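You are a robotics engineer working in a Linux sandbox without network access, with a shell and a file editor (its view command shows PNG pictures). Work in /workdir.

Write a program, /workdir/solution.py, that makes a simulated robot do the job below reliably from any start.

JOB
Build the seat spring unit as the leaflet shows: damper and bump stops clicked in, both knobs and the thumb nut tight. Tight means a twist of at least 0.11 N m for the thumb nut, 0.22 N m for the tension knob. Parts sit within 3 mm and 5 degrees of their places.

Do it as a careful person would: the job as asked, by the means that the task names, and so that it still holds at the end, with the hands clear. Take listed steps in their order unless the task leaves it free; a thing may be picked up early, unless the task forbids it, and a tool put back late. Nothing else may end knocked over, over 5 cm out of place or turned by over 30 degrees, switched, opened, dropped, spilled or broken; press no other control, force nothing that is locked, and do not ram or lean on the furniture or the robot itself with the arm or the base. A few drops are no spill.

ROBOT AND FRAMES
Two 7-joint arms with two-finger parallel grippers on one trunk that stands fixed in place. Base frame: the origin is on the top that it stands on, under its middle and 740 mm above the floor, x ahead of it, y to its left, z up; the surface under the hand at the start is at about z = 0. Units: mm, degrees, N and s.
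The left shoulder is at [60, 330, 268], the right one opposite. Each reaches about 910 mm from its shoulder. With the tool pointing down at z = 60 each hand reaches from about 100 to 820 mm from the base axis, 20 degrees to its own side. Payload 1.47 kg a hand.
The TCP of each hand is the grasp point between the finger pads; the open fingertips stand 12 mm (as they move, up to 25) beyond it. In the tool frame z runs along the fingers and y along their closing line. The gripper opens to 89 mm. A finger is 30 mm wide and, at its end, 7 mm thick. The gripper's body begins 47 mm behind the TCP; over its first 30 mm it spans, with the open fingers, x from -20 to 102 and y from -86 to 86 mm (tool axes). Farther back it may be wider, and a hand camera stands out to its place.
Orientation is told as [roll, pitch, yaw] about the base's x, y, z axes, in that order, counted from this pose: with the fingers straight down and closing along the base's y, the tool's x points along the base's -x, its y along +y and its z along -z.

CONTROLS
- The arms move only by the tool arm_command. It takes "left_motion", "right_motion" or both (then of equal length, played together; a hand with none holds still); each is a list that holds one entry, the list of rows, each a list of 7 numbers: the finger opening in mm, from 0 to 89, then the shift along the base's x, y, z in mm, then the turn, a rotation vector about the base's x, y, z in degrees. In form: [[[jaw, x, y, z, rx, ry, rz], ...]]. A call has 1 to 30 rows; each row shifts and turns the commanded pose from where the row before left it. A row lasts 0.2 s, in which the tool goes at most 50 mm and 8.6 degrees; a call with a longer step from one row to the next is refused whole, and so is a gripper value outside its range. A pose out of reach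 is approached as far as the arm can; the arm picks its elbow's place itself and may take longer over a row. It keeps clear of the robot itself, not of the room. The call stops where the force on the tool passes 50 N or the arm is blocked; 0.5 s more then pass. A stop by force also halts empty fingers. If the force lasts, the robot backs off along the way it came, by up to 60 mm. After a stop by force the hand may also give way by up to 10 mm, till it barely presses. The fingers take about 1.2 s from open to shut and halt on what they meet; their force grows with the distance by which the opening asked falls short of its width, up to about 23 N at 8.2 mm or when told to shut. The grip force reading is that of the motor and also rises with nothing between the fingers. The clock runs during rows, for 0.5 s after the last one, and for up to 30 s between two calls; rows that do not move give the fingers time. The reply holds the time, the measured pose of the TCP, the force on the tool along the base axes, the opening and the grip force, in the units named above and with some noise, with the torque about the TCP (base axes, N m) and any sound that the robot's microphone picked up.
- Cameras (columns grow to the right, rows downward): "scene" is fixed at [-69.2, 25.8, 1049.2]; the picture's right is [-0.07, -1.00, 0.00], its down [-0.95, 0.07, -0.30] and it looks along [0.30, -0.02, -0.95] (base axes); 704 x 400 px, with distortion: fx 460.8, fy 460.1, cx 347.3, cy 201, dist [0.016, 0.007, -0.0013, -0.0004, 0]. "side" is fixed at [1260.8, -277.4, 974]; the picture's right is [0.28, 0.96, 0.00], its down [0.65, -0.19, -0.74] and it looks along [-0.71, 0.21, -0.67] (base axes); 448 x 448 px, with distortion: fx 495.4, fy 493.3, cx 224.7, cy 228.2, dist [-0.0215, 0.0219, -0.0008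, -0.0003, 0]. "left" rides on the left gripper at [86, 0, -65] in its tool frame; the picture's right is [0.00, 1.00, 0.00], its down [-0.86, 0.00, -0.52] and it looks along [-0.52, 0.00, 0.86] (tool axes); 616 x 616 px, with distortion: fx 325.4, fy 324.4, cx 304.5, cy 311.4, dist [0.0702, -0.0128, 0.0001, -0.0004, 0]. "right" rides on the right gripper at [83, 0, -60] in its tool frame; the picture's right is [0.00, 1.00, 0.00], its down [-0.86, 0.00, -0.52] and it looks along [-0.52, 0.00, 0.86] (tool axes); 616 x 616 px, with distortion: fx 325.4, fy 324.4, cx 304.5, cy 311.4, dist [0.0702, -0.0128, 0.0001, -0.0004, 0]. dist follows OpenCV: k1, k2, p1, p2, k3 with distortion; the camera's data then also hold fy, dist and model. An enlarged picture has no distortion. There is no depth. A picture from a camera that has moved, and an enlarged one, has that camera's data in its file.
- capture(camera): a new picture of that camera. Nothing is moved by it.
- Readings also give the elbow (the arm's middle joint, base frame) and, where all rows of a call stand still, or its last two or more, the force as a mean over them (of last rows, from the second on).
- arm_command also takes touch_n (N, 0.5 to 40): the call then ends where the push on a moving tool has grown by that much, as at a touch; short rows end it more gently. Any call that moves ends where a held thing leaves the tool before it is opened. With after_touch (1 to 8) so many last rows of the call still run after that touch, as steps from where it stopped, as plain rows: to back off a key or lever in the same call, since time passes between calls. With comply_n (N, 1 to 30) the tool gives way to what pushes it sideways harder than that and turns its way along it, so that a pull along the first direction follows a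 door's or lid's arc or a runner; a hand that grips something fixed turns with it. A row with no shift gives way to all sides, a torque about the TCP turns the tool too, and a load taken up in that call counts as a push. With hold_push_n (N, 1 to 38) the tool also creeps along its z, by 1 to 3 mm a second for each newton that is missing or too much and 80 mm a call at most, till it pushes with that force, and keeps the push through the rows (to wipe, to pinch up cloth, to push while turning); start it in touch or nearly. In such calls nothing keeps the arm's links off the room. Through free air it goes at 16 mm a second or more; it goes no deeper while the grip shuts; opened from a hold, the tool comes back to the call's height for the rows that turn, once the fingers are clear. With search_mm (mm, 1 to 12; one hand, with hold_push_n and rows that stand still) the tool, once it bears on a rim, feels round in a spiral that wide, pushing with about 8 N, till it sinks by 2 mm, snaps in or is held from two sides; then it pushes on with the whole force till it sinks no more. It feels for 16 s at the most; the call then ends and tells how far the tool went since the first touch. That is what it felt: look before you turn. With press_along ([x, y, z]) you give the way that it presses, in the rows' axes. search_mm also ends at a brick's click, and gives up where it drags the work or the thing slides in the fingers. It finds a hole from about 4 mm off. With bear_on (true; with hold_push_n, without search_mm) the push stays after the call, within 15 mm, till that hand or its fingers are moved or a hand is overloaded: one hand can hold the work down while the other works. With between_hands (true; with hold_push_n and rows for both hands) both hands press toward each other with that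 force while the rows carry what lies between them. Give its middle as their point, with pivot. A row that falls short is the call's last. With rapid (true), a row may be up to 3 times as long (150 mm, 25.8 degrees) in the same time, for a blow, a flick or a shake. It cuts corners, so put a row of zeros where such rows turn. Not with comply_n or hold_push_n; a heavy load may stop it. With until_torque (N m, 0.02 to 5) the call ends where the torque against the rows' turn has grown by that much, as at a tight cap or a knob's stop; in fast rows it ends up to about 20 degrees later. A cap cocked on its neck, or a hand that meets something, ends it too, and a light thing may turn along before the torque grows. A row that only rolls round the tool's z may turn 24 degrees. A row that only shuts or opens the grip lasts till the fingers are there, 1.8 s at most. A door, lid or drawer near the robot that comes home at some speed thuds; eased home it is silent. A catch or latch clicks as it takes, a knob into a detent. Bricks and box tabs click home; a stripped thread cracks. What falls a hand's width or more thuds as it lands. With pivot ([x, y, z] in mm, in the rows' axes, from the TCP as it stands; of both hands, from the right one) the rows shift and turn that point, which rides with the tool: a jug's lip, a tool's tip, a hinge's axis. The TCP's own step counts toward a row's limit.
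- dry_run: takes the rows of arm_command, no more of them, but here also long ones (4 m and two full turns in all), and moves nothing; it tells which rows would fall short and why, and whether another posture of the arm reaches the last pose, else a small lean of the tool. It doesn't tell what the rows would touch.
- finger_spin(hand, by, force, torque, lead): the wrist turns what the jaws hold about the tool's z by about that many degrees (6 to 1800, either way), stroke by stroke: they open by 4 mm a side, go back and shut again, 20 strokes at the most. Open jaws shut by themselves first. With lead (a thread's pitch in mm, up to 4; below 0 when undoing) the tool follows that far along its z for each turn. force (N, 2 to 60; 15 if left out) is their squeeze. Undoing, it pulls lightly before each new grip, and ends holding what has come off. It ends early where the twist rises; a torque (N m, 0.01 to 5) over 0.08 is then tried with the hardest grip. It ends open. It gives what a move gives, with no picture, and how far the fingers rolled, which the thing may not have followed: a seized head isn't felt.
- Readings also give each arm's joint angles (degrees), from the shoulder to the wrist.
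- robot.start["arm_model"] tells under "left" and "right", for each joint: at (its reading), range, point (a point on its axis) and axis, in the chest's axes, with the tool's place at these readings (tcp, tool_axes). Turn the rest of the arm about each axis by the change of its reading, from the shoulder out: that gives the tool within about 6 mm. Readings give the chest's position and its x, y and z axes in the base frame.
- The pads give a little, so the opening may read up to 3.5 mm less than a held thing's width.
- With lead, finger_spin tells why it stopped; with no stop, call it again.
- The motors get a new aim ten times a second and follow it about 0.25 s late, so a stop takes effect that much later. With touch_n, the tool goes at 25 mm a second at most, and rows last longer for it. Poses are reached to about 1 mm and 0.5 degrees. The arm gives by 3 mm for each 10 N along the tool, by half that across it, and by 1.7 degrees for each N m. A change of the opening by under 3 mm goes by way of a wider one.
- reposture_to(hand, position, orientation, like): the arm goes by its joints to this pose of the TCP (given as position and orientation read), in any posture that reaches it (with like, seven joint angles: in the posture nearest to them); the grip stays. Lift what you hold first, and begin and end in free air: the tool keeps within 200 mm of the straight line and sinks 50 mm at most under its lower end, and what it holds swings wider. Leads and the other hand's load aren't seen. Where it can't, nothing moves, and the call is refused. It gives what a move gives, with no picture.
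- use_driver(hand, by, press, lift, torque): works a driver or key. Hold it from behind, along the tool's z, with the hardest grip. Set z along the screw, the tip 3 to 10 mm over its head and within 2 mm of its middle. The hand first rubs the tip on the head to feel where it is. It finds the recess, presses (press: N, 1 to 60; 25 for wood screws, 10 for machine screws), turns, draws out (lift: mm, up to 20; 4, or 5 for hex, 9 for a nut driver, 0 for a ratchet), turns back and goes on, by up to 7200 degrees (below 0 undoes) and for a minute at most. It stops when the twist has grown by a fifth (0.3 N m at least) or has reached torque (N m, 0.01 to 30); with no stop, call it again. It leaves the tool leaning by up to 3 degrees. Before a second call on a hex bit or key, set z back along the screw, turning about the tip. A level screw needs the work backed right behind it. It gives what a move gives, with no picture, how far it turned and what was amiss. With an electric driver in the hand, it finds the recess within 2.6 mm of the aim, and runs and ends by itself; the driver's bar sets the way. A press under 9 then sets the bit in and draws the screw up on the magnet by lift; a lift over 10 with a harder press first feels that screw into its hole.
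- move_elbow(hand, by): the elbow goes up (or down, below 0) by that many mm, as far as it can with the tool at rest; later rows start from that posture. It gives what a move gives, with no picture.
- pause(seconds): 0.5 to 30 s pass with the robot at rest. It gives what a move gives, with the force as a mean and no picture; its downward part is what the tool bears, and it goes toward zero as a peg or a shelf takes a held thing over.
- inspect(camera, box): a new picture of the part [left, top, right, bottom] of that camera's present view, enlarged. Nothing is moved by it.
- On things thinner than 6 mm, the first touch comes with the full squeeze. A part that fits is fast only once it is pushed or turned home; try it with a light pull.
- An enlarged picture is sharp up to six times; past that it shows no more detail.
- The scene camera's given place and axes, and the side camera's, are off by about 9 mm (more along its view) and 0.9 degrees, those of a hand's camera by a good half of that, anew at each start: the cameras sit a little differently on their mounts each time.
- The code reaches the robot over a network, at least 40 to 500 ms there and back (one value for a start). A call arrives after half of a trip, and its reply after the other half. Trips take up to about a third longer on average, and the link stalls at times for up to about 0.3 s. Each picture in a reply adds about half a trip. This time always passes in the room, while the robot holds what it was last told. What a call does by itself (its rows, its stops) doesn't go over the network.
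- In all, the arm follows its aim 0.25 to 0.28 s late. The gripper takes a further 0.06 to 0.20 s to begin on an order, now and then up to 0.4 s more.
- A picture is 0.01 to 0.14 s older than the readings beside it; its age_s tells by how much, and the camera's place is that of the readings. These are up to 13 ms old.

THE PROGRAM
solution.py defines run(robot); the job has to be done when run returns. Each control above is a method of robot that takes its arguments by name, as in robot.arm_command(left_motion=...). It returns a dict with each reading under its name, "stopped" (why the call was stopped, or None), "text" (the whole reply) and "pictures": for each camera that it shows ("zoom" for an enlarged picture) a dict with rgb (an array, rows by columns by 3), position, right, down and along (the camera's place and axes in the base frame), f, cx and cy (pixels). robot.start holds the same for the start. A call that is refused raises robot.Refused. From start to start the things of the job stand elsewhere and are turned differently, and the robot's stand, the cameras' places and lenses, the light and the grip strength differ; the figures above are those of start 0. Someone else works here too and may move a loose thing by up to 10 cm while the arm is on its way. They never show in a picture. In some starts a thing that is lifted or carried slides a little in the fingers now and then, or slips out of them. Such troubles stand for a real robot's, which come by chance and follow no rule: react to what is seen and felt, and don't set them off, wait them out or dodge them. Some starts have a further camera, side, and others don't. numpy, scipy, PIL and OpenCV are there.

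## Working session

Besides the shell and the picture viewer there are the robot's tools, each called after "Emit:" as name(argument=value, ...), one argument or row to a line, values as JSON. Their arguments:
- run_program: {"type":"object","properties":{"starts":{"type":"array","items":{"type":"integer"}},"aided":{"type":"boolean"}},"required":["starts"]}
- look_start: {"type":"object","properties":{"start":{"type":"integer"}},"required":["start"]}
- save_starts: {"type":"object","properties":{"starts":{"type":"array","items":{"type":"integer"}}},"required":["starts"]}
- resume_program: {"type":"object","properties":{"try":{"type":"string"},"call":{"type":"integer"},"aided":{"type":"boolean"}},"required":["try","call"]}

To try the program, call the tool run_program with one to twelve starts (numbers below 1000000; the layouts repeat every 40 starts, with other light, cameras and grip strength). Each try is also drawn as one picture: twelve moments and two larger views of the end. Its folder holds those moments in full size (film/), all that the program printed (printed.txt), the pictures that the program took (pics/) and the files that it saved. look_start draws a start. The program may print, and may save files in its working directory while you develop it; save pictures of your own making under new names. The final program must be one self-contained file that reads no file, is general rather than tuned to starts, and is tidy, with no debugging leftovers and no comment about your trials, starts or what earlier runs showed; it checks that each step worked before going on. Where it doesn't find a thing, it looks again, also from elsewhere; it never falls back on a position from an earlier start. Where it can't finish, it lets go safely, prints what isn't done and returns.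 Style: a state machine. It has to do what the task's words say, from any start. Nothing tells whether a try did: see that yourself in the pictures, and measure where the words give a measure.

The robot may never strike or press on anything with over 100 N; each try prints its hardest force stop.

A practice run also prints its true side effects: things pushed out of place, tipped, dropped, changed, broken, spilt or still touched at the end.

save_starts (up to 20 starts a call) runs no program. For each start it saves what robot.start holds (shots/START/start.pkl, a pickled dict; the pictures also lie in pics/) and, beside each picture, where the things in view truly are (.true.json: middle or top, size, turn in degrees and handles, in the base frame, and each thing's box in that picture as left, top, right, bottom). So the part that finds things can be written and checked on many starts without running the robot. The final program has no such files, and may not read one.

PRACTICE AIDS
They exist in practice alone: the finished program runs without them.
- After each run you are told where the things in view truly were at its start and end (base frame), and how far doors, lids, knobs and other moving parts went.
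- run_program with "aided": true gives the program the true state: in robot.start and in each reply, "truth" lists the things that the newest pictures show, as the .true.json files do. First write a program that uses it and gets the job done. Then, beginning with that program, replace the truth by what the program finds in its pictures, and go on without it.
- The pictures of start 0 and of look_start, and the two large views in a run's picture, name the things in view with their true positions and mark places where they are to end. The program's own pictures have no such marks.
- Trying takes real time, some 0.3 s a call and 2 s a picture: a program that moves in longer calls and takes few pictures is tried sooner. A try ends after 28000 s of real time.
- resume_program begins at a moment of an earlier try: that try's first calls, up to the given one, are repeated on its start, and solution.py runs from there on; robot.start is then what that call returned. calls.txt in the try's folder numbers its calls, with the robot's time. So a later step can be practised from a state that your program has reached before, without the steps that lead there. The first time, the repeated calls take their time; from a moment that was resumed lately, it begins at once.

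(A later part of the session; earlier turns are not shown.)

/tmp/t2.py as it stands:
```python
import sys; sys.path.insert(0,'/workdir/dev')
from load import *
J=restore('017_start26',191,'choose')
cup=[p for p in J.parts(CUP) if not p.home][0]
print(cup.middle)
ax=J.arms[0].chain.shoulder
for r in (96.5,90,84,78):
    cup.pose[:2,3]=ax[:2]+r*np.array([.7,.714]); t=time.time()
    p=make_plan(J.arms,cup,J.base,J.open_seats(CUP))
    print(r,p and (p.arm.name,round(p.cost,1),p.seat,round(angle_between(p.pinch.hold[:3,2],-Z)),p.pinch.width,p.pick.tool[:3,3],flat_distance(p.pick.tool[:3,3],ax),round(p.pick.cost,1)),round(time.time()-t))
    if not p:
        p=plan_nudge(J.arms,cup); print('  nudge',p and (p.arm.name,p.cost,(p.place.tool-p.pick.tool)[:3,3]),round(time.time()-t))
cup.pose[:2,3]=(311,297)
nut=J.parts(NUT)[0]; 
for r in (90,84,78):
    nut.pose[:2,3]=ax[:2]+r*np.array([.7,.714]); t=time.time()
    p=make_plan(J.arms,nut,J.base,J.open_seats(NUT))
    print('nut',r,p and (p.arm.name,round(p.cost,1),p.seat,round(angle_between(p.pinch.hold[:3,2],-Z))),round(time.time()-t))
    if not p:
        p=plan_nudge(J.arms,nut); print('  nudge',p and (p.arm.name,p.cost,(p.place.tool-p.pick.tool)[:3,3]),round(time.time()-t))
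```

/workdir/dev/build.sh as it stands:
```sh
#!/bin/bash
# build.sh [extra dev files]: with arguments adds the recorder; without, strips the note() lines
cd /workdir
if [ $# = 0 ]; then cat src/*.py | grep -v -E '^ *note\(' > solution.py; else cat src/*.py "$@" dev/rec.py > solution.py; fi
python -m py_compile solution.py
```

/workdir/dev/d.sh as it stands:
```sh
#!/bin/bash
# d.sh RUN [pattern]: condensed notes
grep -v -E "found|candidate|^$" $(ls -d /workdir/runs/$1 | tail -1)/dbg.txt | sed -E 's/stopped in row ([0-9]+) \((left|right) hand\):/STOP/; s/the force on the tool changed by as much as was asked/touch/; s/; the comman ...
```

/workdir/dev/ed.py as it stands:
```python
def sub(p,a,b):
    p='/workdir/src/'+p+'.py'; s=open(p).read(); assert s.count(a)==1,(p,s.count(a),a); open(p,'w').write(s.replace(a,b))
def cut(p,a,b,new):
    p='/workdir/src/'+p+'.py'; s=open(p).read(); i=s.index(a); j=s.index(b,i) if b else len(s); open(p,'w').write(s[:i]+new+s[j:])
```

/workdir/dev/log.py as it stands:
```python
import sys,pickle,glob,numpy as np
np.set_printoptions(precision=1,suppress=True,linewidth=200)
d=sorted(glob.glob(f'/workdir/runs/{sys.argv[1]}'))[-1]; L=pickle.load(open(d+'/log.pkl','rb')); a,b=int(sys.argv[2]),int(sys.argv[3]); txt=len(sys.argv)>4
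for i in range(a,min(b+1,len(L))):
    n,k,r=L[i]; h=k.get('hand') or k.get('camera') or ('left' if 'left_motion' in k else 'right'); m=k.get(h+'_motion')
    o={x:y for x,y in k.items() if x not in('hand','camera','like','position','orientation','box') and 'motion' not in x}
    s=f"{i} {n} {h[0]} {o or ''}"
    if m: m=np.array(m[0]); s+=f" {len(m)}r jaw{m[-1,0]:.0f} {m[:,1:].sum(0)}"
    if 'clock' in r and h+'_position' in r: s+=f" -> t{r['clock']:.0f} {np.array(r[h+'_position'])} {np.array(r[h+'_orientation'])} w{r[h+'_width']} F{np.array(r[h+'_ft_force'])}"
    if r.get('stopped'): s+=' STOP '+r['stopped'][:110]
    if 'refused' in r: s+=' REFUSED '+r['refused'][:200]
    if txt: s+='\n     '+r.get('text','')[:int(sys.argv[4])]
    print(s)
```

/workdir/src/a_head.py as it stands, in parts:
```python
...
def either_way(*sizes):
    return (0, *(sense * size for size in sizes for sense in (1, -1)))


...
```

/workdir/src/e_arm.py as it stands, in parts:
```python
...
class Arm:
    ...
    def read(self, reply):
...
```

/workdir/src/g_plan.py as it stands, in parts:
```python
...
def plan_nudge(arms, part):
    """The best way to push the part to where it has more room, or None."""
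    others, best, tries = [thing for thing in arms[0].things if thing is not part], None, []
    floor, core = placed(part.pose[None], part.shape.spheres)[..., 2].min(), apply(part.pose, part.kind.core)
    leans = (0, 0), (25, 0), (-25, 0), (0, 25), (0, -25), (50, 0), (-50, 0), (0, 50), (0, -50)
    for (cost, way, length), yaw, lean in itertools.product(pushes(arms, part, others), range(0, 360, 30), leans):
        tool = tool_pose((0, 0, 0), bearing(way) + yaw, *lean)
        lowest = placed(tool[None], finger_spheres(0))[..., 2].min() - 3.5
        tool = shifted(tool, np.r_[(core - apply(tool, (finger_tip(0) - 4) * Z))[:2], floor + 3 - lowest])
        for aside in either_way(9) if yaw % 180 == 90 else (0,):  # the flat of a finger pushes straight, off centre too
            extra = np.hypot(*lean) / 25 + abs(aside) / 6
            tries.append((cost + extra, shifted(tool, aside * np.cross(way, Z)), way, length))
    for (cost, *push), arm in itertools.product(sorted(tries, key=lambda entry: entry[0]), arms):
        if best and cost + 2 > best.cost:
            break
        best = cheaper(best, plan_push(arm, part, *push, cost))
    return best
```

```bash
cd /workdir; export OMP_NUM_THREADS=1; python - <<'E'
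exec(open('dev/ed.py').read())
sub('g_plan','''    leans = (0, 0), (25, 0), (-25, 0), (0, 25), (0, -25), (50, 0), (-50, 0), (0, 50), (0, -50)
''','''    leans = [(pitch, 0) for pitch in either_way(18, 35, 55)] + [(0, roll) for roll in (25, -25, 50, -50)]
''')
E
python /tmp/t2.py
```

```text
[127.2 398.8   9.5]
96.5 ('left', np.float64(10.9), -100, 38, 30, array([133.3, 404.7,  34. ]), np.float64(104.52088752164728), np.float64(4.4)) 7
90 None 6
  nudge ('left', np.float64(9.70566280440577), array([ 86.1, -58.4,   0. ])) 8
84 None 6
  nudge None 20
78 None 7
  nudge None 18
nut 90 ('left', np.float64(9.1), 0, 30) 4
nut 84 None 6
  nudge None 24
nut 78 None 6
  nudge None 19
```

```bash
cd /workdir; export OMP_NUM_THREADS=1; python - <<'E'
exec(open('dev/ed.py').read())
sub('g_plan','''either_way(9) if yaw % 180 == 90 else (0,):  # the flat of a finger pushes straight, off centre too''','''either_way(6, 12) if yaw % 180 == 90 else (0,):  # a finger's flat also pushes off centre''')
E
dev/build.sh dev/dbg.py
```

```text
(no output)
```

Emit:
run_program(
  starts=[31,32,33,34,35,36,38,39,0,1,20],
  aided=true,
)

```text
start 31: the program ran to its end; ended at 1280 s after 400 calls; force stops 0; side effects: none; picture: runs/020_start31/film.png
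truly, at the start (base frame, mm): spring unit base middle [380.0, -50.0, 64.0], turned -90.0 degrees; seat bracket middle [171.0, -47.0, 14.0], turned 43.0 degrees; rubber buffer middle [288.0, -427.0, 6.0], turned 31.0 degrees; spring cup middle [354.0, 181.0, 10.0], turned 129.0 degrees; coil spring middle [586.0, 272.0, 36.0], turned -10.0 degrees; guide bush middle [490.0, -488.0, 14.0], turned -164.0 degrees; spring cup middle [303.0, 328.0, 10.0], turned 134.0 degrees; coil spring middle [475.0, 78.0, 36.0], turned 105.0 degrees; guide bush middle [474.0, -154.0, 14.0], turned -6.0 degrees; damper middle [444.0, -386.0, 55.0], turned -87.0 degrees; thumb nut middle [254.0, -371.0, 9.0], turned 147.0 degrees; bump stop middle [310.0, -348.0, 24.0], turned 134.0 degrees; tension knob middle [166.0, -213.0, 12.0], turned 97.0 degrees; bump stop middle [541.0, -306.0, 24.0], turned 60.0 degrees; tension knob middle [285.0, -223.0, 12.0], turned 177.0 degrees; bracket rest middle [232.0, 29.0, 6.0], turned -68.0 degrees
truly, at the end (base frame, mm): spring unit base middle [380.0, -50.0, 64.0], turned -90.0 degrees; seat bracket middle [380.0, -50.0, 101.0], turned -90.0 degrees; rubber buffer middle [379.0, -51.0, 100.0], turned 17.0 degrees; coil spring middle [379.0, -152.0, 53.0], turned 14.0 degrees; guide bush middle [380.0, -150.0, 94.0], turned -103.0 degrees; spring cup middle [380.0, -150.0, 21.0], turned -22.0 degrees; coil spring middle [379.0, 48.0, 53.0], turned 60.0 degrees; guide bush middle [380.0, 50.0, 94.0], turned 128.0 degrees; damper middle [380.0, -50.0, 67.0], turned -28.0 degrees; thumb nut middle [380.0, -50.0, 114.0], turned 41.0 degrees; bump stop middle [380.0, -98.0, 27.0], turned 29.0 degrees; tension knob middle [379.0, -150.0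, 119.0], turned -97.0 degrees; bump stop middle [380.0, -2.0, 27.0], turned -90.0 degrees; tension knob middle [380.0, 50.0, 119.0], turned 165.0 degrees
pick: the fingers did not close on the spring as they should
calls 401 real 1253 cpu 103 MB 310 began 14:29:34

start 32: the program ran to its end; ended at 1122 s after 388 calls; force stops 0; side effects: none; picture: runs/020_start32/film.png
truly, at the start (base frame, mm): spring unit base middle [259.0, 95.0, 64.0], turned -91.0 degrees; seat bracket middle [104.0, -115.0, 12.0], turned -13.0 degrees; rubber buffer middle [393.0, -398.0, 6.0], turned 3.0 degrees; spring cup middle [204.0, 299.0, 10.0], turned 132.0 degrees; coil spring middle [57.0, 427.0, 36.0], turned 90.0 degrees; guide bush middle [203.0, -328.0, 14.0], turned -81.0 degrees; spring cup middle [358.0, 413.0, 10.0], turned -28.0 degrees; coil spring middle [106.0, 191.0, 36.0], turned -112.0 degrees; guide bush middle [361.0, 31.0, 14.0], turned -38.0 degrees; damper middle [334.0, -281.0, 55.0], turned -102.0 degrees; thumb nut middle [75.0, -233.0, 9.0], turned 109.0 degrees; bump stop middle [460.0, -182.0, 24.0], turned 13.0 degrees; tension knob middle [339.0, -379.0, 12.0], turned -91.0 degrees; bump stop middle [266.0, -354.0, 24.0], turned -42.0 degrees; tension knob middle [374.0, -87.0, 12.0], turned -116.0 degrees; parts rack middle [319.0, -222.0, 9.0], turned -102.0 degrees
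truly, at the end (base frame, mm): spring unit base middle [259.0, 95.0, 64.0], turned -91.0 degrees; seat bracket middle [259.0, 95.0, 101.0], turned -91.0 degrees; rubber buffer middle [258.0, 95.0, 100.0], turned -149.0 degrees; spring cup middle [260.0, 195.0, 21.0], turned 132.0 degrees; coil spring middle [258.0, -6.0, 53.0], turned -92.0 degrees; guide bush middle [261.0, 195.0, 94.0], turned -156.0 degrees; spring cup middle [257.0, -5.0, 21.0], turned -9.0 degrees; coil spring middle [259.0, 195.0, 53.0], turned -113.0 degrees; guide bush middle [256.0, -4.0, 94.0], turned -99.0 degrees; damper middle [259.0, 95.0, 67.0], turned 1.0 degrees; thumb nut middle [259.0, 95.0, 114.0], turned -86.0 degrees; bump stop middle [258.0, 47.0, 27.0], turned 27.0 degrees; tension knob middle [256.0, -5.0, 119.0], turned 150.0 degrees; bump stop middle [260.0, 143.0, 27.0], turned 62.0 degrees; tension knob middle [261.0, 195.0, 119.0], turned 73.0 degrees
calls 389 real 1144 cpu 93 MB 304 began 14:29:51

start 33: the program ran to its end; ended at 1254 s after 424 calls; force stops 0; side effects: none; picture: runs/020_start33/film.png
truly, at the start (base frame, mm): spring unit base middle [412.0, -26.0, 64.0], turned 108.0 degrees; seat bracket middle [169.0, 26.0, 19.0], turned -71.0 degrees; rubber buffer middle [624.0, -378.0, 6.0], turned 61.0 degrees; spring cup middle [166.0, 230.0, 10.0], turned -36.0 degrees; coil spring middle [402.0, 226.0, 36.0], turned -91.0 degrees; guide bush middle [330.0, -300.0, 14.0], turned 178.0 degrees; spring cup middle [532.0, 211.0, 10.0], turned 80.0 degrees; coil spring middle [374.0, 356.0, 36.0], turned 18.0 degrees; guide bush middle [375.0, -464.0, 14.0], turned -7.0 degrees; damper middle [449.0, -394.0, 55.0],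 turned -94.0 degrees; thumb nut middle [251.0, -238.0, 9.0], turned 126.0 degrees; bump stop middle [73.0, -217.0, 24.0], turned 9.0 degrees; tension knob middle [369.0, -534.0, 12.0], turned -2.0 degrees; bump stop middle [321.0, -347.0, 24.0], turned 147.0 degrees; tension knob middle [175.0, -233.0, 12.0], turned 12.0 degrees; parts rack middle [427.0, -337.0, 9.0], turned -94.0 degrees
truly, at the end (base frame, mm): spring unit base middle [412.0, -26.0, 64.0], turned 108.0 degrees; seat bracket middle [412.0, -26.0, 101.0], turned -72.0 degrees; rubber buffer middle [412.0, -27.0, 100.0], turned -40.0 degrees; spring cup middle [443.0, -120.0, 21.0], turned -166.0 degrees; coil spring middle [381.0, 68.0, 53.0], turned 17.0 degrees; guide bush middle [443.0, -121.0, 94.0], turned 107.0 degrees; spring cup middle [381.0, 68.0, 21.0], turned -70.0 degrees; coil spring middle [443.0, -119.0, 53.0], turned 63.0 degrees; guide bush middle [380.0, 68.0, 94.0], turned -154.0 degrees; damper middle [412.0, -26.0, 67.0], turned -15.0 degrees; thumb nut middle [412.0, -26.0, 114.0], turned 40.0 degrees; bump stop middle [427.0, -72.0, 27.0], turned 132.0 degrees; tension knob middle [381.0, 69.0, 119.0], turned 63.0 degrees; bump stop middle [397.0, 19.0, 27.0], turned 150.0 degrees; tension knob middle [443.0, -121.0, 119.0], turned -147.0 degrees
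the bump stop has not clicked in
pick: the fingers did not close on the spring as they should
calls 425 real 1297 cpu 107 MB 300 began 14:30:14

start 34: the program ran to its end; ended at 1315 s after 450 calls; force stops 0; side effects: none; picture: runs/020_start34/film.png
truly, at the start (base frame, mm): spring unit base middle [460.0, -201.0, 64.0], turned -89.0 degrees; seat bracket middle [245.0, -116.0, 24.0], turned 57.0 degrees; rubber buffer middle [187.0, -382.0, 6.0], turned 164.0 degrees; spring cup middle [273.0, 234.0, 10.0], turned -176.0 degrees; coil spring middle [456.0, 88.0, 36.0], turned -1.0 degrees; guide bush middle [230.0, -443.0, 14.0], turned 105.0 degrees; spring cup middle [253.0, 89.0, 10.0], turned 165.0 degrees; coil spring middle [411.0, 178.0, 36.0], turned 55.0 degrees; guide bush middle [338.0, -519.0, 13.0], turned 106.0 degrees; damper middle [446.0, -505.0, 55.0], turned -90.0 degrees; thumb nut middle [536.0, -465.0, 9.0], turned 54.0 degrees; bump stop middle [161.0, -459.0, 24.0], turned 95.0 degrees; tension knob middle [329.0, -320.0, 12.0], turned 148.0 degrees; bump stop middle [391.0, -601.0, 24.0], turned 30.0 degrees; tension knob middle [247.0, -346.0, 12.0], turned -152.0 degrees; bracket rest middle [264.0, -77.0, 6.0], turned -104.0 degrees
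truly, at the end (base frame, mm): spring unit base middle [460.0, -201.0, 64.0], turned -89.0 degrees; seat bracket middle [461.0, -201.0, 101.0], turned 91.0 degrees; rubber buffer middle [460.0, -201.0, 100.0], turned 90.0 degrees; spring cup middle [461.0, -301.0, 21.0], turned 160.0 degrees; coil spring middle [461.0, -300.0, 53.0], turned -109.0 degrees; guide bush middle [459.0, -101.0, 94.0], turned 47.0 degrees; spring cup middle [459.0, -101.0, 21.0], turned -104.0 degrees; coil spring middle [460.0, -102.0, 53.0], turned 141.0 degrees; guide bush middle [461.0, -301.0, 94.0], turned 52.0 degrees; damper middle [460.0, -201.0, 67.0], turned -30.0 degrees; thumb nut middle [460.0, -201.0, 114.0], turned 83.0 degrees; bump stop middle [460.0, -249.0, 27.0], turned 34.0 degrees; tension knob middle [459.0, -101.0, 119.0], turned 68.0 degrees; bump stop middle [460.0, -153.0, 27.0], turned -105.0 degrees; tension knob middle [461.0, -301.0, 119.0], turned 112.0 degrees
pick: the part slipped out of the fingers
pick: the part slipped out of the fingers
calls 451 real 1327 cpu 126 MB 333 began 14:29:34

start 35: the program ran to its end; ended at 948 s after 490 calls; force stops 0; side effects: unit spring on the floor; picture: runs/020_start35/film.png
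truly, at the start (base frame, mm): spring unit base middle [380.0, 50.0, 64.0], turned -90.0 degrees; seat bracket middle [279.0, 154.0, 24.0], turned -89.0 degrees; rubber buffer middle [245.0, -212.0, 6.0], turned 92.0 degrees; spring cup middle [244.0, 338.0, 10.0], turned -102.0 degrees; coil spring middle [544.0, 373.0, 36.0], turned 42.0 degrees; guide bush middle [63.0, -130.0, 14.0], turned -95.0 degrees; spring cup middle [409.0, 348.0, 10.0], turned 82.0 degrees; coil spring middle [459.0, 247.0, 36.0], turned -119.0 degrees; guide bush middle [473.0, -143.0, 14.0], turned 148.0 degrees; damper middle [491.0, -319.0, 55.0], turned -90.0 degrees; thumb nut middle [372.0, -198.0, 9.0], turned 140.0 degrees; bump stop middle [176.0, -311.0, 24.0], turned -40.0 degrees; tension knob middle [198.0, -72.0, 12.0], turned -158.0 degrees; bump stop middle [594.0, -267.0, 24.0], turned 58.0 degrees; tension knob middle [135.0, -25.0, 12.0], turned -177.0 degrees; leaflet middle [639.0, 50.0, 133.0], turned -90.0 degrees
truly, at the end (base frame, mm): spring unit base middle [380.0, 50.0, 64.0], turned -90.0 degrees; seat bracket middle [279.0, 154.0, 24.0], turned -89.0 degrees; rubber buffer middle [245.0, -212.0, 6.0], turned 92.0 degrees; spring cup middle [380.0, -50.0, 22.0], turned -162.0 degrees; coil spring middle [1414.0, 429.0, -718.0], turned -18.0 degrees; guide bush middle [63.0, -130.0, 14.0], turned -95.0 degrees; spring cup middle [380.0, 150.0, 22.0], turned 114.0 degrees; coil spring middle [380.0, -50.0, 53.0], turned -31.0 degrees; guide bush middle [473.0, -143.0, 14.0], turned 148.0 degrees; damper middle [380.0, 50.0, 67.0], turned -45.0 degrees; thumb nut middle [372.0, -198.0, 9.0], turned 140.0 degrees; bump stop middle [380.0, 2.0, 27.0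], turned -54.0 degrees; tension knob middle [198.0, -72.0, 12.0], turned -158.0 degrees; bump stop middle [380.0, 98.0, 27.0], turned -123.0 degrees; tension knob middle [135.0, -25.0, 12.0], turned -177.0 degrees
the bump stop has not clicked in
pick: the part slipped out of the fingers
pick: the part slipped out of the fingers
pick: the part slipped out of the fingers
a spring is missing
a spring is missing
a spring is missing
a spring is missing
not done: 1 x spring
not done: 1 x bracket
not done: 2 x guide bush
not done: 2 x tension knob
not done: 1 x rubber buffer
not done: 1 x thumb nut
calls 491 real 933 cpu 196 MB 334 began 14:29:33

start 36: the program ran to its end; ended at 1319 s after 414 calls; force stops 0; side effects: none; picture: runs/020_start36/film.png
truly, at the start (base frame, mm): spring unit base middle [380.0, 50.0, 64.0], turned -90.0 degrees; seat bracket middle [197.0, 189.0, 12.0], turned -103.0 degrees; rubber buffer middle [284.0, -184.0, 6.0], turned -158.0 degrees; spring cup middle [365.0, 336.0, 10.0], turned 103.0 degrees; coil spring middle [472.0, 392.0, 36.0], turned -11.0 degrees; guide bush middle [291.0, -88.0, 14.0], turned -130.0 degrees; spring cup middle [435.0, 258.0, 10.0], turned 77.0 degrees; coil spring middle [351.0, 455.0, 36.0], turned 30.0 degrees; guide bush middle [55.0, -151.0, 14.0], turned 167.0 degrees; damper middle [468.0, -262.0, 55.0], turned -76.0 degrees; thumb nut middle [199.0, -206.0, 9.0], turned 148.0 degrees; bump stop middle [389.0, -396.0, 24.0], turned -21.0 degrees; tension knob middle [480.0, 106.0, 12.0], turned 37.0 degrees; bump stop middle [300.0, 36.0, 24.0], turned 178.0 degrees; tension knob middle [105.0, 1.0, 12.0], turned -50.0 degrees; parts rack middle [430.0, -215.0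, 9.0], turned -76.0 degrees
truly, at the end (base frame, mm): spring unit base middle [380.0, 50.0, 64.0], turned -90.0 degrees; seat bracket middle [380.0, 50.0, 101.0], turned -90.0 degrees; rubber buffer middle [380.0, 50.0, 100.0], turned -68.0 degrees; spring cup middle [379.0, -50.0, 21.0], turned 127.0 degrees; coil spring middle [378.0, -51.0, 53.0], turned 20.0 degrees; guide bush middle [379.0, 150.0, 94.0], turned 143.0 degrees; spring cup middle [380.0, 149.0, 21.0], turned 56.0 degrees; coil spring middle [379.0, 148.0, 53.0], turned 45.0 degrees; guide bush middle [380.0, -50.0, 94.0], turned -118.0 degrees; damper middle [380.0, 50.0, 67.0], turned -31.0 degrees; thumb nut middle [380.0, 50.0, 114.0], turned 1.0 degrees; bump stop middle [380.0, 98.0, 27.0], turned 173.0 degrees; tension knob middle [380.0, 150.0, 119.0], turned -9.0 degrees; bump stop middle [380.0, 2.0, 27.0], turned -62.0 degrees; tension knob middle [380.0, -50.0, 119.0], turned -163.0 degrees
calls 415 real 1258 cpu 97 MB 304 began 14:29:54

start 38: the program ran to its end; ended at 1218 s after 400 calls; force stops 0; side effects: none; picture: runs/020_start38/film.png
truly, at the start (base frame, mm): spring unit base middle [350.0, -67.0, 64.0], turned 89.0 degrees; seat bracket middle [194.0, 72.0, 19.0], turned -75.0 degrees; rubber buffer middle [217.0, -504.0, 6.0], turned -83.0 degrees; spring cup middle [397.0, 278.0, 10.0], turned 101.0 degrees; coil spring middle [469.0, 113.0, 36.0], turned 122.0 degrees; guide bush middle [451.0, 11.0, 14.0], turned 45.0 degrees; spring cup middle [383.0, 399.0, 10.0], turned -48.0 degrees; coil spring middle [328.0, 167.0, 36.0], turned 110.0 degrees; guide bush middle [610.0, -369.0, 14.0], turned 78.0 degrees; damper middle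 [438.0, -392.0, 55.0], turned -101.0 degrees; thumb nut middle [463.0, -92.0, 9.0], turned -87.0 degrees; bump stop middle [309.0, -332.0, 24.0], turned 127.0 degrees; tension knob middle [166.0, -184.0, 12.0], turned -127.0 degrees; bump stop middle [187.0, -406.0, 24.0], turned -34.0 degrees; tension knob middle [221.0, -302.0, 12.0], turned 11.0 degrees; bracket rest middle [253.0, -37.0, 6.0], turned -90.0 degrees
truly, at the end (base frame, mm): spring unit base middle [350.0, -67.0, 64.0], turned 89.0 degrees; seat bracket middle [350.0, -66.0, 101.0], turned -90.0 degrees; rubber buffer middle [350.0, -67.0, 100.0], turned 126.0 degrees; spring cup middle [348.0, -167.0, 21.0], turned 97.0 degrees; coil spring middle [351.0, 32.0, 53.0], turned 151.0 degrees; guide bush middle [351.0, 34.0, 94.0], turned 149.0 degrees; spring cup middle [351.0, 33.0, 21.0], turned -13.0 degrees; coil spring middle [348.0, -167.0, 53.0], turned -176.0 degrees; guide bush middle [348.0, -167.0, 94.0], turned -87.0 degrees; damper middle [350.0, -67.0, 67.0], turned -57.0 degrees; thumb nut middle [350.0, -67.0, 114.0], turned -179.0 degrees; bump stop middle [351.0, -19.0, 27.0], turned 157.0 degrees; tension knob middle [351.0, 33.0, 119.0], turned 44.0 degrees; bump stop middle [349.0, -115.0, 27.0], turned 10.0 degrees; tension knob middle [348.0, -167.0, 119.0], turned -142.0 degrees
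calls 401 real 1250 cpu 135 MB 307 began 14:30:14

start 39: the program ran to its end; ended at 1714 s after 810 calls; force stops 0; side effects: none; picture: runs/020_start39/film.png
truly, at the start (base frame, mm): spring unit base middle [550.0, -80.0, 64.0], turned 180.0 degrees; seat bracket middle [554.0, 36.0, 24.0], turned 175.0 degrees; rubber buffer middle [359.0, 114.0, 6.0], turned 55.0 degrees; spring cup middle [861.0, -184.0, 10.0], turned -170.0 degrees; coil spring middle [716.0, -178.0, 36.0], turned -13.0 degrees; guide bush middle [281.0, 54.0, 14.0], turned -16.0 degrees; spring cup middle [721.0, 145.0, 10.0], turned 34.0 degrees; coil spring middle [769.0, -91.0, 36.0], turned -174.0 degrees; guide bush middle [91.0, -137.0, 14.0], turned 109.0 degrees; damper middle [173.0, -193.0, 55.0], turned 173.0 degrees; thumb nut middle [366.0, -84.0, 9.0], turned -24.0 degrees; bump stop middle [536.0, -187.0, 24.0], turned -102.0 degrees; tension knob middle [211.0, 159.0, 12.0], turned 119.0 degrees; bump stop middle [274.0, 125.0, 24.0], turned -67.0 degrees; tension knob middle [615.0, 136.0, 12.0], turned -94.0 degrees; leaflet middle [547.0, -345.0, 133.0], turned -180.0 degrees
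truly, at the end (base frame, mm): spring unit base middle [550.0, -81.0, 64.0], turned 180.0 degrees; seat bracket middle [551.0, -80.0, 101.0], turned -180.0 degrees; rubber buffer middle [359.0, 114.0, 6.0], turned 55.0 degrees; spring cup middle [650.0, -81.0, 22.0], turned -109.0 degrees; coil spring middle [650.0, -80.0, 53.0], turned 1.0 degrees; guide bush middle [651.0, -81.0, 122.0], turned -162.0 degrees; spring cup middle [450.0, -81.0, 22.0], turned 167.0 degrees; coil spring middle [450.0, -80.0, 53.0], turned 96.0 degrees; guide bush middle [650.0, -81.0, 94.0], turned -55.0 degrees; damper middle [550.0, -81.0, 67.0], turned -22.0 degrees; thumb nut middle [366.0, -84.0, 9.0], turned -24.0 degrees; bump stop middle [598.0, -81.0, 27.0], turned -87.0 degrees; tension knob middle [211.0, 159.0, 12.0], turned 119.0 degrees; bump stop middle [502.0, -81.0, 27.0], turned 125.0 degrees; tension knob middle [615.0, 136.0, 12.0], turned -94.0 degrees
line_up: the part slipped out of the fingers
pick: the part slipped out of the fingers
the guide bush is not in its place
pick: the fingers did not close on the guide bush as they should
pick: the fingers did not close on the guide bush as they should
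carry: the part slipped out of the fingers
not done: 1 x guide bush
not done: 2 x tension knob
not done: 1 x rubber buffer
not done: 1 x thumb nut
calls 811 real 1685 cpu 390 MB 337 began 14:29:31

start 0: the program ran to its end; ended at 1201 s after 392 calls; force stops 0; side effects: none; picture: runs/020_start0/film.png
truly, at the start (base frame, mm): spring unit base middle [302.0, 52.0, 64.0], turned 90.0 degrees; seat bracket middle [134.0, -19.0, 22.0], turned 83.0 degrees; rubber buffer middle [505.0, -249.0, 6.0], turned 134.0 degrees; spring cup middle [200.0, 239.0, 10.0], turned 157.0 degrees; coil spring middle [428.0, 201.0, 36.0], turned 98.0 degrees; guide bush middle [268.0, -121.0, 14.0], turned 3.0 degrees; spring cup middle [489.0, 364.0, 10.0], turned 79.0 degrees; coil spring middle [433.0, 13.0, 36.0], turned -11.0 degrees; guide bush middle [239.0, -263.0, 14.0], turned 116.0 degrees; damper middle [396.0, -355.0, 55.0], turned -90.0 degrees; thumb nut middle [584.0, -281.0, 9.0], turned -35.0 degrees; bump stop middle [330.0, -134.0, 24.0], turned 73.0 degrees; tension knob middle [418.0, -449.0, 12.0], turned -94.0 degrees; bump stop middle [524.0, -290.0, 12.0], turned 25.0 degrees; tension knob middle [269.0, -382.0, 12.0], turned -65.0 degrees; parts rack middle [370.0, -300.0, 9.0], turned -90.0 degrees
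truly, at the end (base frame, mm): spring unit base middle [302.0, 52.0, 64.0], turned 90.0 degrees; seat bracket middle [302.0, 52.0, 101.0], turned 90.0 degrees; rubber buffer middle [302.0, 53.0, 100.0], turned -120.0 degrees; spring cup middle [303.0, -48.0, 21.0], turned 68.0 degrees; coil spring middle [303.0, -48.0, 53.0], turned 143.0 degrees; guide bush middle [302.0, -48.0, 94.0], turned 124.0 degrees; spring cup middle [302.0, 152.0, 21.0], turned -129.0 degrees; coil spring middle [303.0, 151.0, 53.0], turned -160.0 degrees; guide bush middle [302.0, 152.0, 94.0], turned 86.0 degrees; damper middle [302.0, 52.0, 67.0], turned -30.0 degrees; thumb nut middle [302.0, 52.0, 114.0], turned -19.0 degrees; bump stop middle [302.0, 100.0, 27.0], turned 177.0 degrees; tension knob middle [302.0, 152.0, 119.0], turned -84.0 degrees; bump stop middle [302.0, 4.0, 27.0], turned 105.0 degrees; tension knob middle [302.0, -48.0, 119.0], turned 171.0 degrees
pick: the fingers did not close on the spring cup as they should
calls 393 real 1269 cpu 126 MB 315 began 14:29:55

start 1: the program ran to its end; ended at 1557 s after 545 calls; force stops 0; side effects: none; picture: runs/020_start1/film.png
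truly, at the start (base frame, mm): spring unit base middle [331.0, -127.0, 64.0], turned 91.0 degrees; seat bracket middle [99.0, -155.0, 15.0], turned 174.0 degrees; rubber buffer middle [511.0, -411.0, 6.0], turned 78.0 degrees; spring cup middle [405.0, 263.0, 10.0], turned -148.0 degrees; coil spring middle [323.0, 117.0, 36.0], turned -154.0 degrees; guide bush middle [360.0, -587.0, 14.0], turned -162.0 degrees; spring cup middle [504.0, 144.0, 10.0], turned -42.0 degrees; coil spring middle [157.0, 74.0, 36.0], turned -12.0 degrees; guide bush middle [247.0, -495.0, 14.0], turned -83.0 degrees; damper middle [392.0, -490.0, 55.0], turned -93.0 degrees; thumb nut middle [268.0, -323.0, 9.0], turned -112.0 degrees; bump stop middle [252.0, -378.0, 24.0], turned -28.0 degrees; tension knob middle [431.0, -256.0, 12.0], turned 126.0 degrees; bump stop middle [452.0, -109.0, 24.0], turned 162.0 degrees; tension knob middle [154.0, -393.0, 12.0], turned 167.0 degrees; parts rack middle [369.0, -433.0, 9.0], turned -93.0 degrees
truly, at the end (base frame, mm): spring unit base middle [331.0, -127.0, 64.0], turned 91.0 degrees; seat bracket middle [331.0, -127.0, 101.0], turned -89.0 degrees; rubber buffer middle [331.0, -128.0, 100.0], turned -45.0 degrees; spring cup middle [332.0, -227.0, 21.0], turned -108.0 degrees; coil spring middle [331.0, -27.0, 53.0], turned -139.0 degrees; guide bush middle [329.0, -28.0, 94.0], turned 91.0 degrees; spring cup middle [330.0, -27.0, 21.0], turned -16.0 degrees; coil spring middle [331.0, -225.0, 53.0], turned -13.0 degrees; guide bush middle [332.0, -228.0, 94.0], turned -96.0 degrees; damper middle [331.0, -127.0, 67.0], turned -22.0 degrees; thumb nut middle [331.0, -127.0, 114.0], turned 111.0 degrees; bump stop middle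 [331.0, -175.0, 27.0], turned 1.0 degrees; tension knob middle [329.0, -27.0, 119.0], turned 0.0 degrees; bump stop middle [330.0, -79.0, 27.0], turned 73.0 degrees; tension knob middle [332.0, -227.0, 119.0], turned 89.0 degrees
line_up: the bump stop met something
line_up: the bump stop met something
line_up: the bump stop met something
carry: the part slipped out of the fingers
the spring is not in its place
insert: the bracket does not go in
insert: the bracket does not go in
insert: the bracket does not go in
calls 546 real 1520 cpu 153 MB 330 began 14:30:13

start 20: the program ran to its end; ended at 1365 s after 467 calls; force stops 0; side effects: none; picture: runs/020_start20/film.png
truly, at the start (base frame, mm): spring unit base middle [432.0, -59.0, 64.0], turned 99.0 degrees; seat bracket middle [187.0, -97.0, 21.0], turned -13.0 degrees; rubber buffer middle [356.0, -403.0, 6.0], turned -44.0 degrees; spring cup middle [172.0, 153.0, 10.0], turned -11.0 degrees; coil spring middle [249.0, 121.0, 36.0], turned 9.0 degrees; guide bush middle [532.0, -274.0, 14.0], turned -71.0 degrees; spring cup middle [402.0, 348.0, 10.0], turned 151.0 degrees; coil spring middle [462.0, 247.0, 36.0], turned -94.0 degrees; guide bush middle [456.0, -484.0, 14.0], turned -91.0 degrees; damper middle [473.0, -401.0, 55.0], turned -89.0 degrees; thumb nut middle [575.0, -488.0, 9.0], turned -20.0 degrees; bump stop middle [210.0, -441.0, 24.0], turned -134.0 degrees; tension knob middle [179.0, -220.0, 12.0], turned 89.0 degrees; bump stop middle [267.0, -332.0, 24.0], turned -9.0 degrees; tension knob middle [213.0, -296.0, 12.0], turned 17.0 degrees; leaflet middle [639.0, -50.0, 133.0], turned -90.0 degrees
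truly, at the end (base frame, mm): spring unit base middle [432.0, -59.0, 64.0], turned 100.0 degrees; seat bracket middle [432.0, -59.0, 101.0], turned -81.0 degrees; rubber buffer middle [432.0, -59.0, 100.0], turned -124.0 degrees; spring cup middle [448.0, -157.0, 21.0], turned -29.0 degrees; coil spring middle [417.0, 41.0, 53.0], turned 108.0 degrees; guide bush middle [449.0, -157.0, 94.0], turned 97.0 degrees; spring cup middle [416.0, 40.0, 21.0], turned -168.0 degrees; coil spring middle [448.0, -158.0, 53.0], turned -39.0 degrees; guide bush middle [416.0, 40.0, 94.0], turned -66.0 degrees; damper middle [432.0, -59.0, 67.0], turned -20.0 degrees; thumb nut middle [432.0, -59.0, 114.0], turned 24.0 degrees; bump stop middle [424.0, -11.0, 27.0], turned 10.0 degrees; tension knob middle [416.0, 40.0, 119.0], turned -66.0 degrees; bump stop middle [440.0, -106.0, 27.0], turned -121.0 degrees; tension knob middle [449.0, -157.0, 119.0], turned -95.0 degrees
insert: the part slipped out of the fingers
the guide bush is not in its place
no way to take the guide bush
no way to take the guide bush
calls 468 real 1431 cpu 200 MB 300 began 14:29:55
```

```bash
cd /workdir; dev/d.sh 020_start35 | grep -v -E "base |base support|over |down " | awk -F'[[ ]' '$2>=175 && $2<=330'; echo; dev/d.sh 020_start34 | grep -B8 -A8 TROUBLE | grep -v -E "base |over |down "
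```

```text
[176 342s] check [0.2 -0.3 -0.3] 0.97
[176 342s] plan spring left 100 1.1 lean 0 drop 0
[182 355s] seen [459.3 247.1 -0.] [-0.1 -0.1 -0.] 0 0.94
[187 365s] gripped 43.8 [0.1 0.2 -0.3]
[188 367s] TROUBLE pick the part slipped out of the fingers
[196 377s] missing ['spring'] 2
[206 407s] again [('spring', array([382.4, 243.3, 22.]), 90)]
[206 407s] missing [] 5
[211 421s] plan spring left 100 0.8 lean 0 drop 0
[214 430s] seen [544.8 372.6 -0.] [-0.8 -0.1 -0.] 0 0.95
[218 437s] gripped 42.9 [0.6 0.1 -0.1]
[219 439s] TROUBLE pick the part slipped out of the fingers
[224 446s] again [('spring', array([560.2, 405.7, 22.]), 90)]
[224 446s] missing [] 1
[228 454s] plan spring left 100 4.7 lean 30 drop 0
[232 470s] seen [577.1 436.5 22.] [-0.6 -0.5 0.] 90 0.8
[235 477s] gripped 43.0 [-0.4 0. 0.2]
[236 479s] TROUBLE pick the part slipped out of the fingers
[241 486s] missing ['spring'] 1
[250 498s] missing ['spring'] 5
[270 531s] missing ['spring'] 12
[282 554s] missing ['spring'] 16
[282 554s] plan spring left -100 5.5 lean 45 drop 0
[286 566s] seen [346.5 242.4 22.] [0.2 0.6 -0.] 90 0.85
[289 572s] gripped 42.2 [-0.8 -0.1 -0.2]
[294 579s] held [-0.2 -0.5 -0.5] [-0. -0.3 -0.2] 0.9 42.2
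[300 590s] check [0.2 -0.4 -0.7] 0.77
[303 595s] missing ['spring'] 1
[310 607s] missing ['spring'] 4

[166 333s] check [0.7 -0.1 0.2] 0.97
[166 333s] plan spring right 100 0.8 lean 0 drop 0
[170 343s] seen [410.7 178.1 -0.] [-0.1 -0. -0.] 0 0.95
[174 351s] gripped 43.7 [0.1 0.5 0.1]
[175 353s] TROUBLE pick the part slipped out of the fingers
[180 359s] again [('spring', array([410., 176., 36.]), 0)]
[180 359s] missing [] 1
[185 369s] plan spring right 100 0.8 lean 0 drop 0
[189 382s] seen [455.7 88.3 -0.] [-1.2 -0.1 -0.] 0 0.93
[193 390s] gripped 43.9 [0.2 0.9 1.3]
[194 392s] TROUBLE pick the part slipped out of the fingers
[201 402s] again [('spring', array([460.5, 31.6, 20.3]), 90)]
[201 402s] missing [] 2
[206 420s] plan spring right 100 0.8 lean 0 drop 0
[210 435s] seen [408.9 175.6 -0.] [-0.2 0.3 -0.] 0 0.94
[214 443s] gripped 43.3 [0.1 -0.1 0.5]
[220 453s] held [-1.4 0.4 -0.3] [-0.1 -1. 0.] 0.91 43.3
```

```bash
cd /workdir; dev/d.sh 020_start39 150 | grep -v -E "base |base support" | awk '/plan guide bush/{f=1} f' | head -100
```

```text
[274 472s] plan guide bush right -100 2.0 lean 0 drop 0
[279 483s] seen [280.9 54.1 0.] [1.1 -0.4 0.] 0 0.93
[284 492s] gripped 30.2 [0.2 0.2 -0.2]
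[289 499s] held [-0.1 -0.2 -0.3] [0.1 -0.1 -0.] 0.9 30.2
[291 501s] over [-0.1 -0. 53.2] [0.2 0.1 -0.1]
[292 504s] down [-0.7 0.1 0.4] [0.1 0.2 4.5] False False
[295 507s] check [-0.3 -0.2 0.4] 0.93
[295 507s] plan guide bush right 100 4.6 lean 8 drop 0
[297 512s] seen [90.6 -137. 0.] [0.2 -0.1 0.] 0 0.95
[300 518s] gripped 30.1 [0.6 0. 0.]
[304 524s] held [-0.1 -0.2 -0.4] [0. -0.3 -0.] 0.95 30.1
[306 526s] over [-0.5 0.6 52.5] [0.1 0.1 0.]
[307 529s] down [-0.1 0. 0.3] [2.3 -2. 3.1] False False
[310 532s] check [-0.2 -0.4 0.3] 0.05
[323 553s] again [('rest', array([553.7, 35.9, 6.]), 0)]
[323 553s] again [('guide bush', array([449.4, -80.5, 108.]), 180)]
[323 553s] missing [] 5
[327 588s] look_over guide bush [449.5 -75. 138.9] 68 -155 0.58
[327 588s] plan guide bush right 100 3.3 lean 0 drop 0
[331 602s] seen [450. -63.6 133.7] [-11.3 5.9 -0.] 68 0.62
[335 609s] gripped 0.0 [0. -0.7 0.1]
[335 609s] TROUBLE pick the fingers did not close on the guide bush as they should
[344 622s] missing ['guide bush'] 2
[353 652s] missing ['guide bush'] 5
[389 729s] again [('guide bush', array([289.1, -143.6, 31.9]), 68)]
[389 729s] missing [] 18
[395 756s] look_over failed 0.41
[395 756s] nudge guide bush [283.6 -142.1 31.9] ('left', np.float64(2.7), array([-12.6, 103.2, 0.]))
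[410 796s] missing ['guide bush'] 2
[428 830s] again [('guide bush', array([443.5, -79.9, 139.]), 0)]
[428 830s] missing [] 8
[432 858s] look_over guide bush [449.6 -80.5 108.] 180 152 0.75
[432 858s] plan guide bush right None 19.8 lean 120 drop 0
[435 877s] seen [448. -79.5 122.] [-1.6 1. -0.] 180 0.7
[438 883s] gripped 28.6 [0.8 2.3 1.]
[441 888s] held [-0.1 1. -0.5] [-0.1 -6.6 0.2] 0.63 28.6
[450 902s] look_over guide bush [319.2 11.4 15.] 90 -64 0.6
[450 902s] plan guide bush left 100 8.5 lean 70 drop 0
[456 929s] seen [317.5 25.5 15.] [4.3 1.5 0.] 90 0.5
[461 938s] gripped 33.8 [0.6 -0.6 0.6]
[461 938s] TROUBLE pick the fingers did not close on the guide bush as they should
[468 948s] again [('guide bush', array([322.1, 7.2, 13.9]), 68)]
[468 948s] missing [] 2
[472 959s] look_over guide bush [322.6 7. 13.9] 68 180 0.9
[472 959s] plan guide bush left 100 5.2 lean 30 drop 0
[477 974s] seen [335.2 6.9 8.7] [-0.4 0. -0.] 68 0.49
[480 978s] again [('guide bush', array([322.3, 7.3, 13.9]), 68)]
[480 978s] missing [] 1
[484 985s] look_over guide bush [322.6 6.6 14.5] 68 -179 0.82
[484 985s] plan guide bush left 100 5.2 lean 24 drop 0
[489 998s] seen [335. 6.4 9.4] [-0.6 -0.4 -0.] 68 0.88
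[494 1006s] gripped 29.0 [-1.6 -1.4 7.4]
[497 1012s] TROUBLE carry the part slipped out of the fingers
[509 1029s] again [('guide bush', array([364.1, -54.3, 15.]), 90)]
[509 1029s] missing [] 4
[514 1045s] look_over guide bush [364.1 -54.2 15.] 90 176 0.9
[514 1045s] plan guide bush right None 14.7 lean 70 drop 0
[521 1072s] seen [377.4 -55.1 15.] [-0.6 -0.1 -0.] 90 0.94
[525 1079s] gripped 28.3 [0.2 0.6 0.2]
[530 1085s] held [0.1 -0.4 0.1] [0.1 0.3 0.3] 0.94 28.3
[540 1103s] look_over guide bush [271.2 10.3 14.] 0 1 0.94
[540 1103s] plan guide bush right 100 3.9 lean 16 drop 0
[544 1122s] seen [271.2 9.9 0.] [-0. -0.4 0.] 0 0.95
[548 1129s] gripped 30.0 [-0.4 0.3 -0.3]
[553 1137s] held [-0.1 -0.1 -0.3] [-0.1 -0.3 0.] 0.93 30.0
[555 1138s] over [0.3 0.3 53.] [-0. -0.2 0.2]
[556 1140s] down [0.7 1. 28.4] [-0.3 0.1 0.4] True False
[557 1142s] down [1. 0.8 28.3] [0.2 -0.4 0.3] True False
[558 1148s] searched [-0. 0.3 28.1] [1.2 1.1 0.2] STOP it sank and bears again, or is held from two sides
[559 1150s] down [0.5 0.3 28.2] [0.3 0.3 0.4] True False
[562 1152s] check [0.4 0.4 28.2] 0.51
[567 1161s] check again [0.2 0.2 28.3] 0.93
[567 1161s] plan guide bush right 100 3.9 lean 16 drop 0
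[575 1181s] gripped 30.0 [0.1 0. 0.2]
[576 1182s] down [0.1 0.2 28.3] [0. 1.2 0.7] True False
[577 1199s] searched [0.4 1.6 27.8] [-3.1 -3.6 13.1] None False
[578 1201s] down [0. 3.1 23.5] [0.1 0.9 0.1] True False
[579 1202s] down [-0.3 2.9 21.7] [0.5 -0.8 0.9] True False
[580 1204s] down [-0.3 2.6 21.7] [4.1 0.7 -0.1] True False
[583 1206s] check [-0.6 0.2 27.8] 0.47
[588 1215s] check again [-0.7 0.2 27.9] 0.9
[588 1215s] plan guide bush right 100 3.9 lean 16 drop 0
[596 1234s] gripped 29.7 [0.3 1. 1.6]
[597 1235s] down [0.5 -0.3 27.8] [0.8 0. 0.9] True False
[598 1243s] searched [0.6 -0.5 27.4] [-0.6 1.4 0.4] STOP it sank and bears again, or is held from two sides
[599 1244s] down [1. -0.3 27.4] [0.4 0.3 0.1] True False
[602 1247s] check [0.5 -0.2 27.8] 0.58
[607 1256s] check again [0.5 -0.6 28.1] 0.88
[607 1256s] plan guide bush right 100 3.9 lean 16 drop 0
[615 1276s] gripped 29.7 [-0.2 0.1 -0.1]
[616 1278s] down [1. 0.5 27.9] [-0.4 0. 0.4] True False
[617 1285s] searched [0.6 0.9 27.7] [0.6 -0.5 0.4] STOP it sank and bears again, or is held from two sides
[618 1287s] down [1.5 1. 27.7] [-0.4 0.7 0.] True False
[621 1289s] check [0.5 -0.4 28.1] 0.57
[626 1299s] check again [0.5 -0.6 28.3] 0.95
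[626 1299s] plan guide bush right 100 3.9 lean 16 drop 0
[633 1317s] gripped 29.1 [-0.2 -1. -0.7]
[634 1318s] down [0.9 0.5 28.] [0. 1. -0.3] True False
[635 1326s] searched [0.8 -0.7 27.8] [-1.6 -0.2 0.9] STOP it sank and bears again, or is held from two sides
[636 1327s] down [1.2 -0.2 27.8] [-0.4 1.7 1.2] True False
```

```bash
cd /workdir; python dev/log.py 020_start35 185 189; python dev/log.py 020_start35 216 220;  python dev/log.py 020_start35 232 237; python dev/log.py 020_start34 174 175;  python dev/log.py 020_start34 193 194; for r in runs/01[3-7]_* runs/020_*; do [ -f $r/dbg.txt ] && awk -v r=${r#runs/} '/ plan /{p=$4" "$5; n++} /gripped/{g=$2; w=$4} /slipped out/{print r, p, $4, "after", $2-substr(g,1,length(g)-2)"s", "w", w}' $r/dbg.txt; done | column -t
```

```text
185 arm_command l  3r jaw56 [2. 1. 0. 0. 0. 0.] -> t362 [460.5 247.2  77.4] [ 0.2  0.1 90.2] w56.1 F[-0.5  0.4  0.7]
186 arm_command l  3r jaw56 [-1.  0.  0.  0.  0.  0.] -> t363 [460.4 247.2  77.4] [ 0.2  0.1 90.2] w56.1 F[-0.6  0.2  0.1]
187 arm_command l  2r jaw0 [0. 0. 0. 0. 0. 0.] -> t365 [460.4 247.2  77.4] [ 0.3  0.1 90.2] w43.8 F[ 0.1  0.2 -0.3]
188 arm_command l  3r jaw0 [ 0.   0.  79.8  0.   0.   0. ] -> t367 [460.8 247.4 157.9] [ 0.2  0.1 89.8] w0.2 F[-0.1  1.2  0.1] STOP stopped in row 3 (left hand): the held thing left the tool; the commanded pose is now the measured one
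189 arm_command l  2r jaw56 [0. 0. 0. 0. 0. 0.] -> t369 [460.8 247.5 157.8] [ 0.2  0.1 89.8] w56.3 F[ 0.2  0.1 -0.4]
216 arm_command l {'touch_n': 6} 3r jaw56 [  0.   0. -55.   0.   0.   0.] -> t434 [544.  372.5  77.4] [-0.1 -0.2 60. ] w56.3 F[-0.5 -0.2 -1.1]
217 arm_command l  3r jaw56 [1. 0. 0. 0. 0. 0.] -> t435 [545.2 372.4  77.3] [-0.1 -0.2 60. ] w56.3 F[-0.3 -0.1  0.3]
218 arm_command l  2r jaw0 [0. 0. 0. 0. 0. 0.] -> t437 [545.  372.5  77.3] [ 0.  -0.2 60. ] w42.9 F[ 0.6  0.1 -0.1]
219 arm_command l  3r jaw0 [ 0.   0.  79.7  0.   0.   0. ] -> t439 [546.5 372.2 157. ] [ 0.  -0.1 60. ] w0.0 F[-0.2  0.  -0.1] STOP stopped in row 3 (left hand): the held thing left the tool; the commanded pose is now the measured one
220 arm_command l  2r jaw56 [0. 0. 0. 0. 0. 0.] -> t441 [546.5 372.2 156.9] [ 0.  -0.1 60. ] w55.4 F[-0.8 -0.2  0.2]
232 inspect l 
233 arm_command l  2r jaw56 [ -0.9  -0.4 -25.    0.   -0.   -0.3] -> t472 [541.4 367.9  80.2] [  -0.3   60.  -117.9] w55.5 F[-0.1  0.1  0.9]
234 arm_command l {'touch_n': 6} 3r jaw56 [  0.   0. -55.   0.   0.   0.] -> t475 [541.9 367.9  26. ] [  -0.2   60.  -117.8] w55.5 F[-0.7 -0.6 -1. ]
235 arm_command l  2r jaw0 [0. 0. 0. 0. 0. 0.] -> t477 [541.9 367.9  26. ] [  -0.1   60.  -117.8] w43.0 F[-0.4  0.   0.2]
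236 arm_command l  4r jaw0 [ 0.   0.  80.2  0.   0.   0. ] -> t479 [541.3 368.8 105.6] [  -0.1   59.8 -117.9] w0.0 F[ 0.1  0.3 -0.4] STOP stopped in row 4 (left hand): the held thing left the tool; the commanded pose is now the measured one
237 arm_command l  2r jaw56 [0. 0. 0. 0. 0. 0.] -> t481 [541.3 368.7 105.6] [  -0.1   59.8 -117.8] w55.4 F[-0.9 -0.3 -0.3]
174 arm_command r  2r jaw0 [0. 0. 0. 0. 0. 0.] -> t351 [410.6 178.3  78. ] [-0.1  0.1  0. ] w43.7 F[0.1 0.5 0.1]
175 arm_command r  4r jaw0 [ 0.   0.  80.4  0.   0.   0. ] -> t353 [412.1 177.3 160.2] [0.  0.  0.1] w0.0 F[0.3 0.1 0.6] STOP stopped in row 4 (right hand): the held thing left the tool; the commanded pose is now the measured one
193 arm_command r  2r jaw0 [0. 0. 0. 0. 0. 0.] -> t390 [456.3  88.   77.3] [0.1 0.1 0.1] w43.9 F[0.2 0.9 1.3]
194 arm_command r  3r jaw0 [ 0.   0.  79.7  0.   0.   0. ] -> t392 [455.6  87.8 158.9] [0.1 0.1 0.1] w0.0 F[-0.5  0.8  0.4] STOP stopped in row 3 (right hand): the held thing left the tool; the commanded pose is now the measured onebash: column: command not found
```

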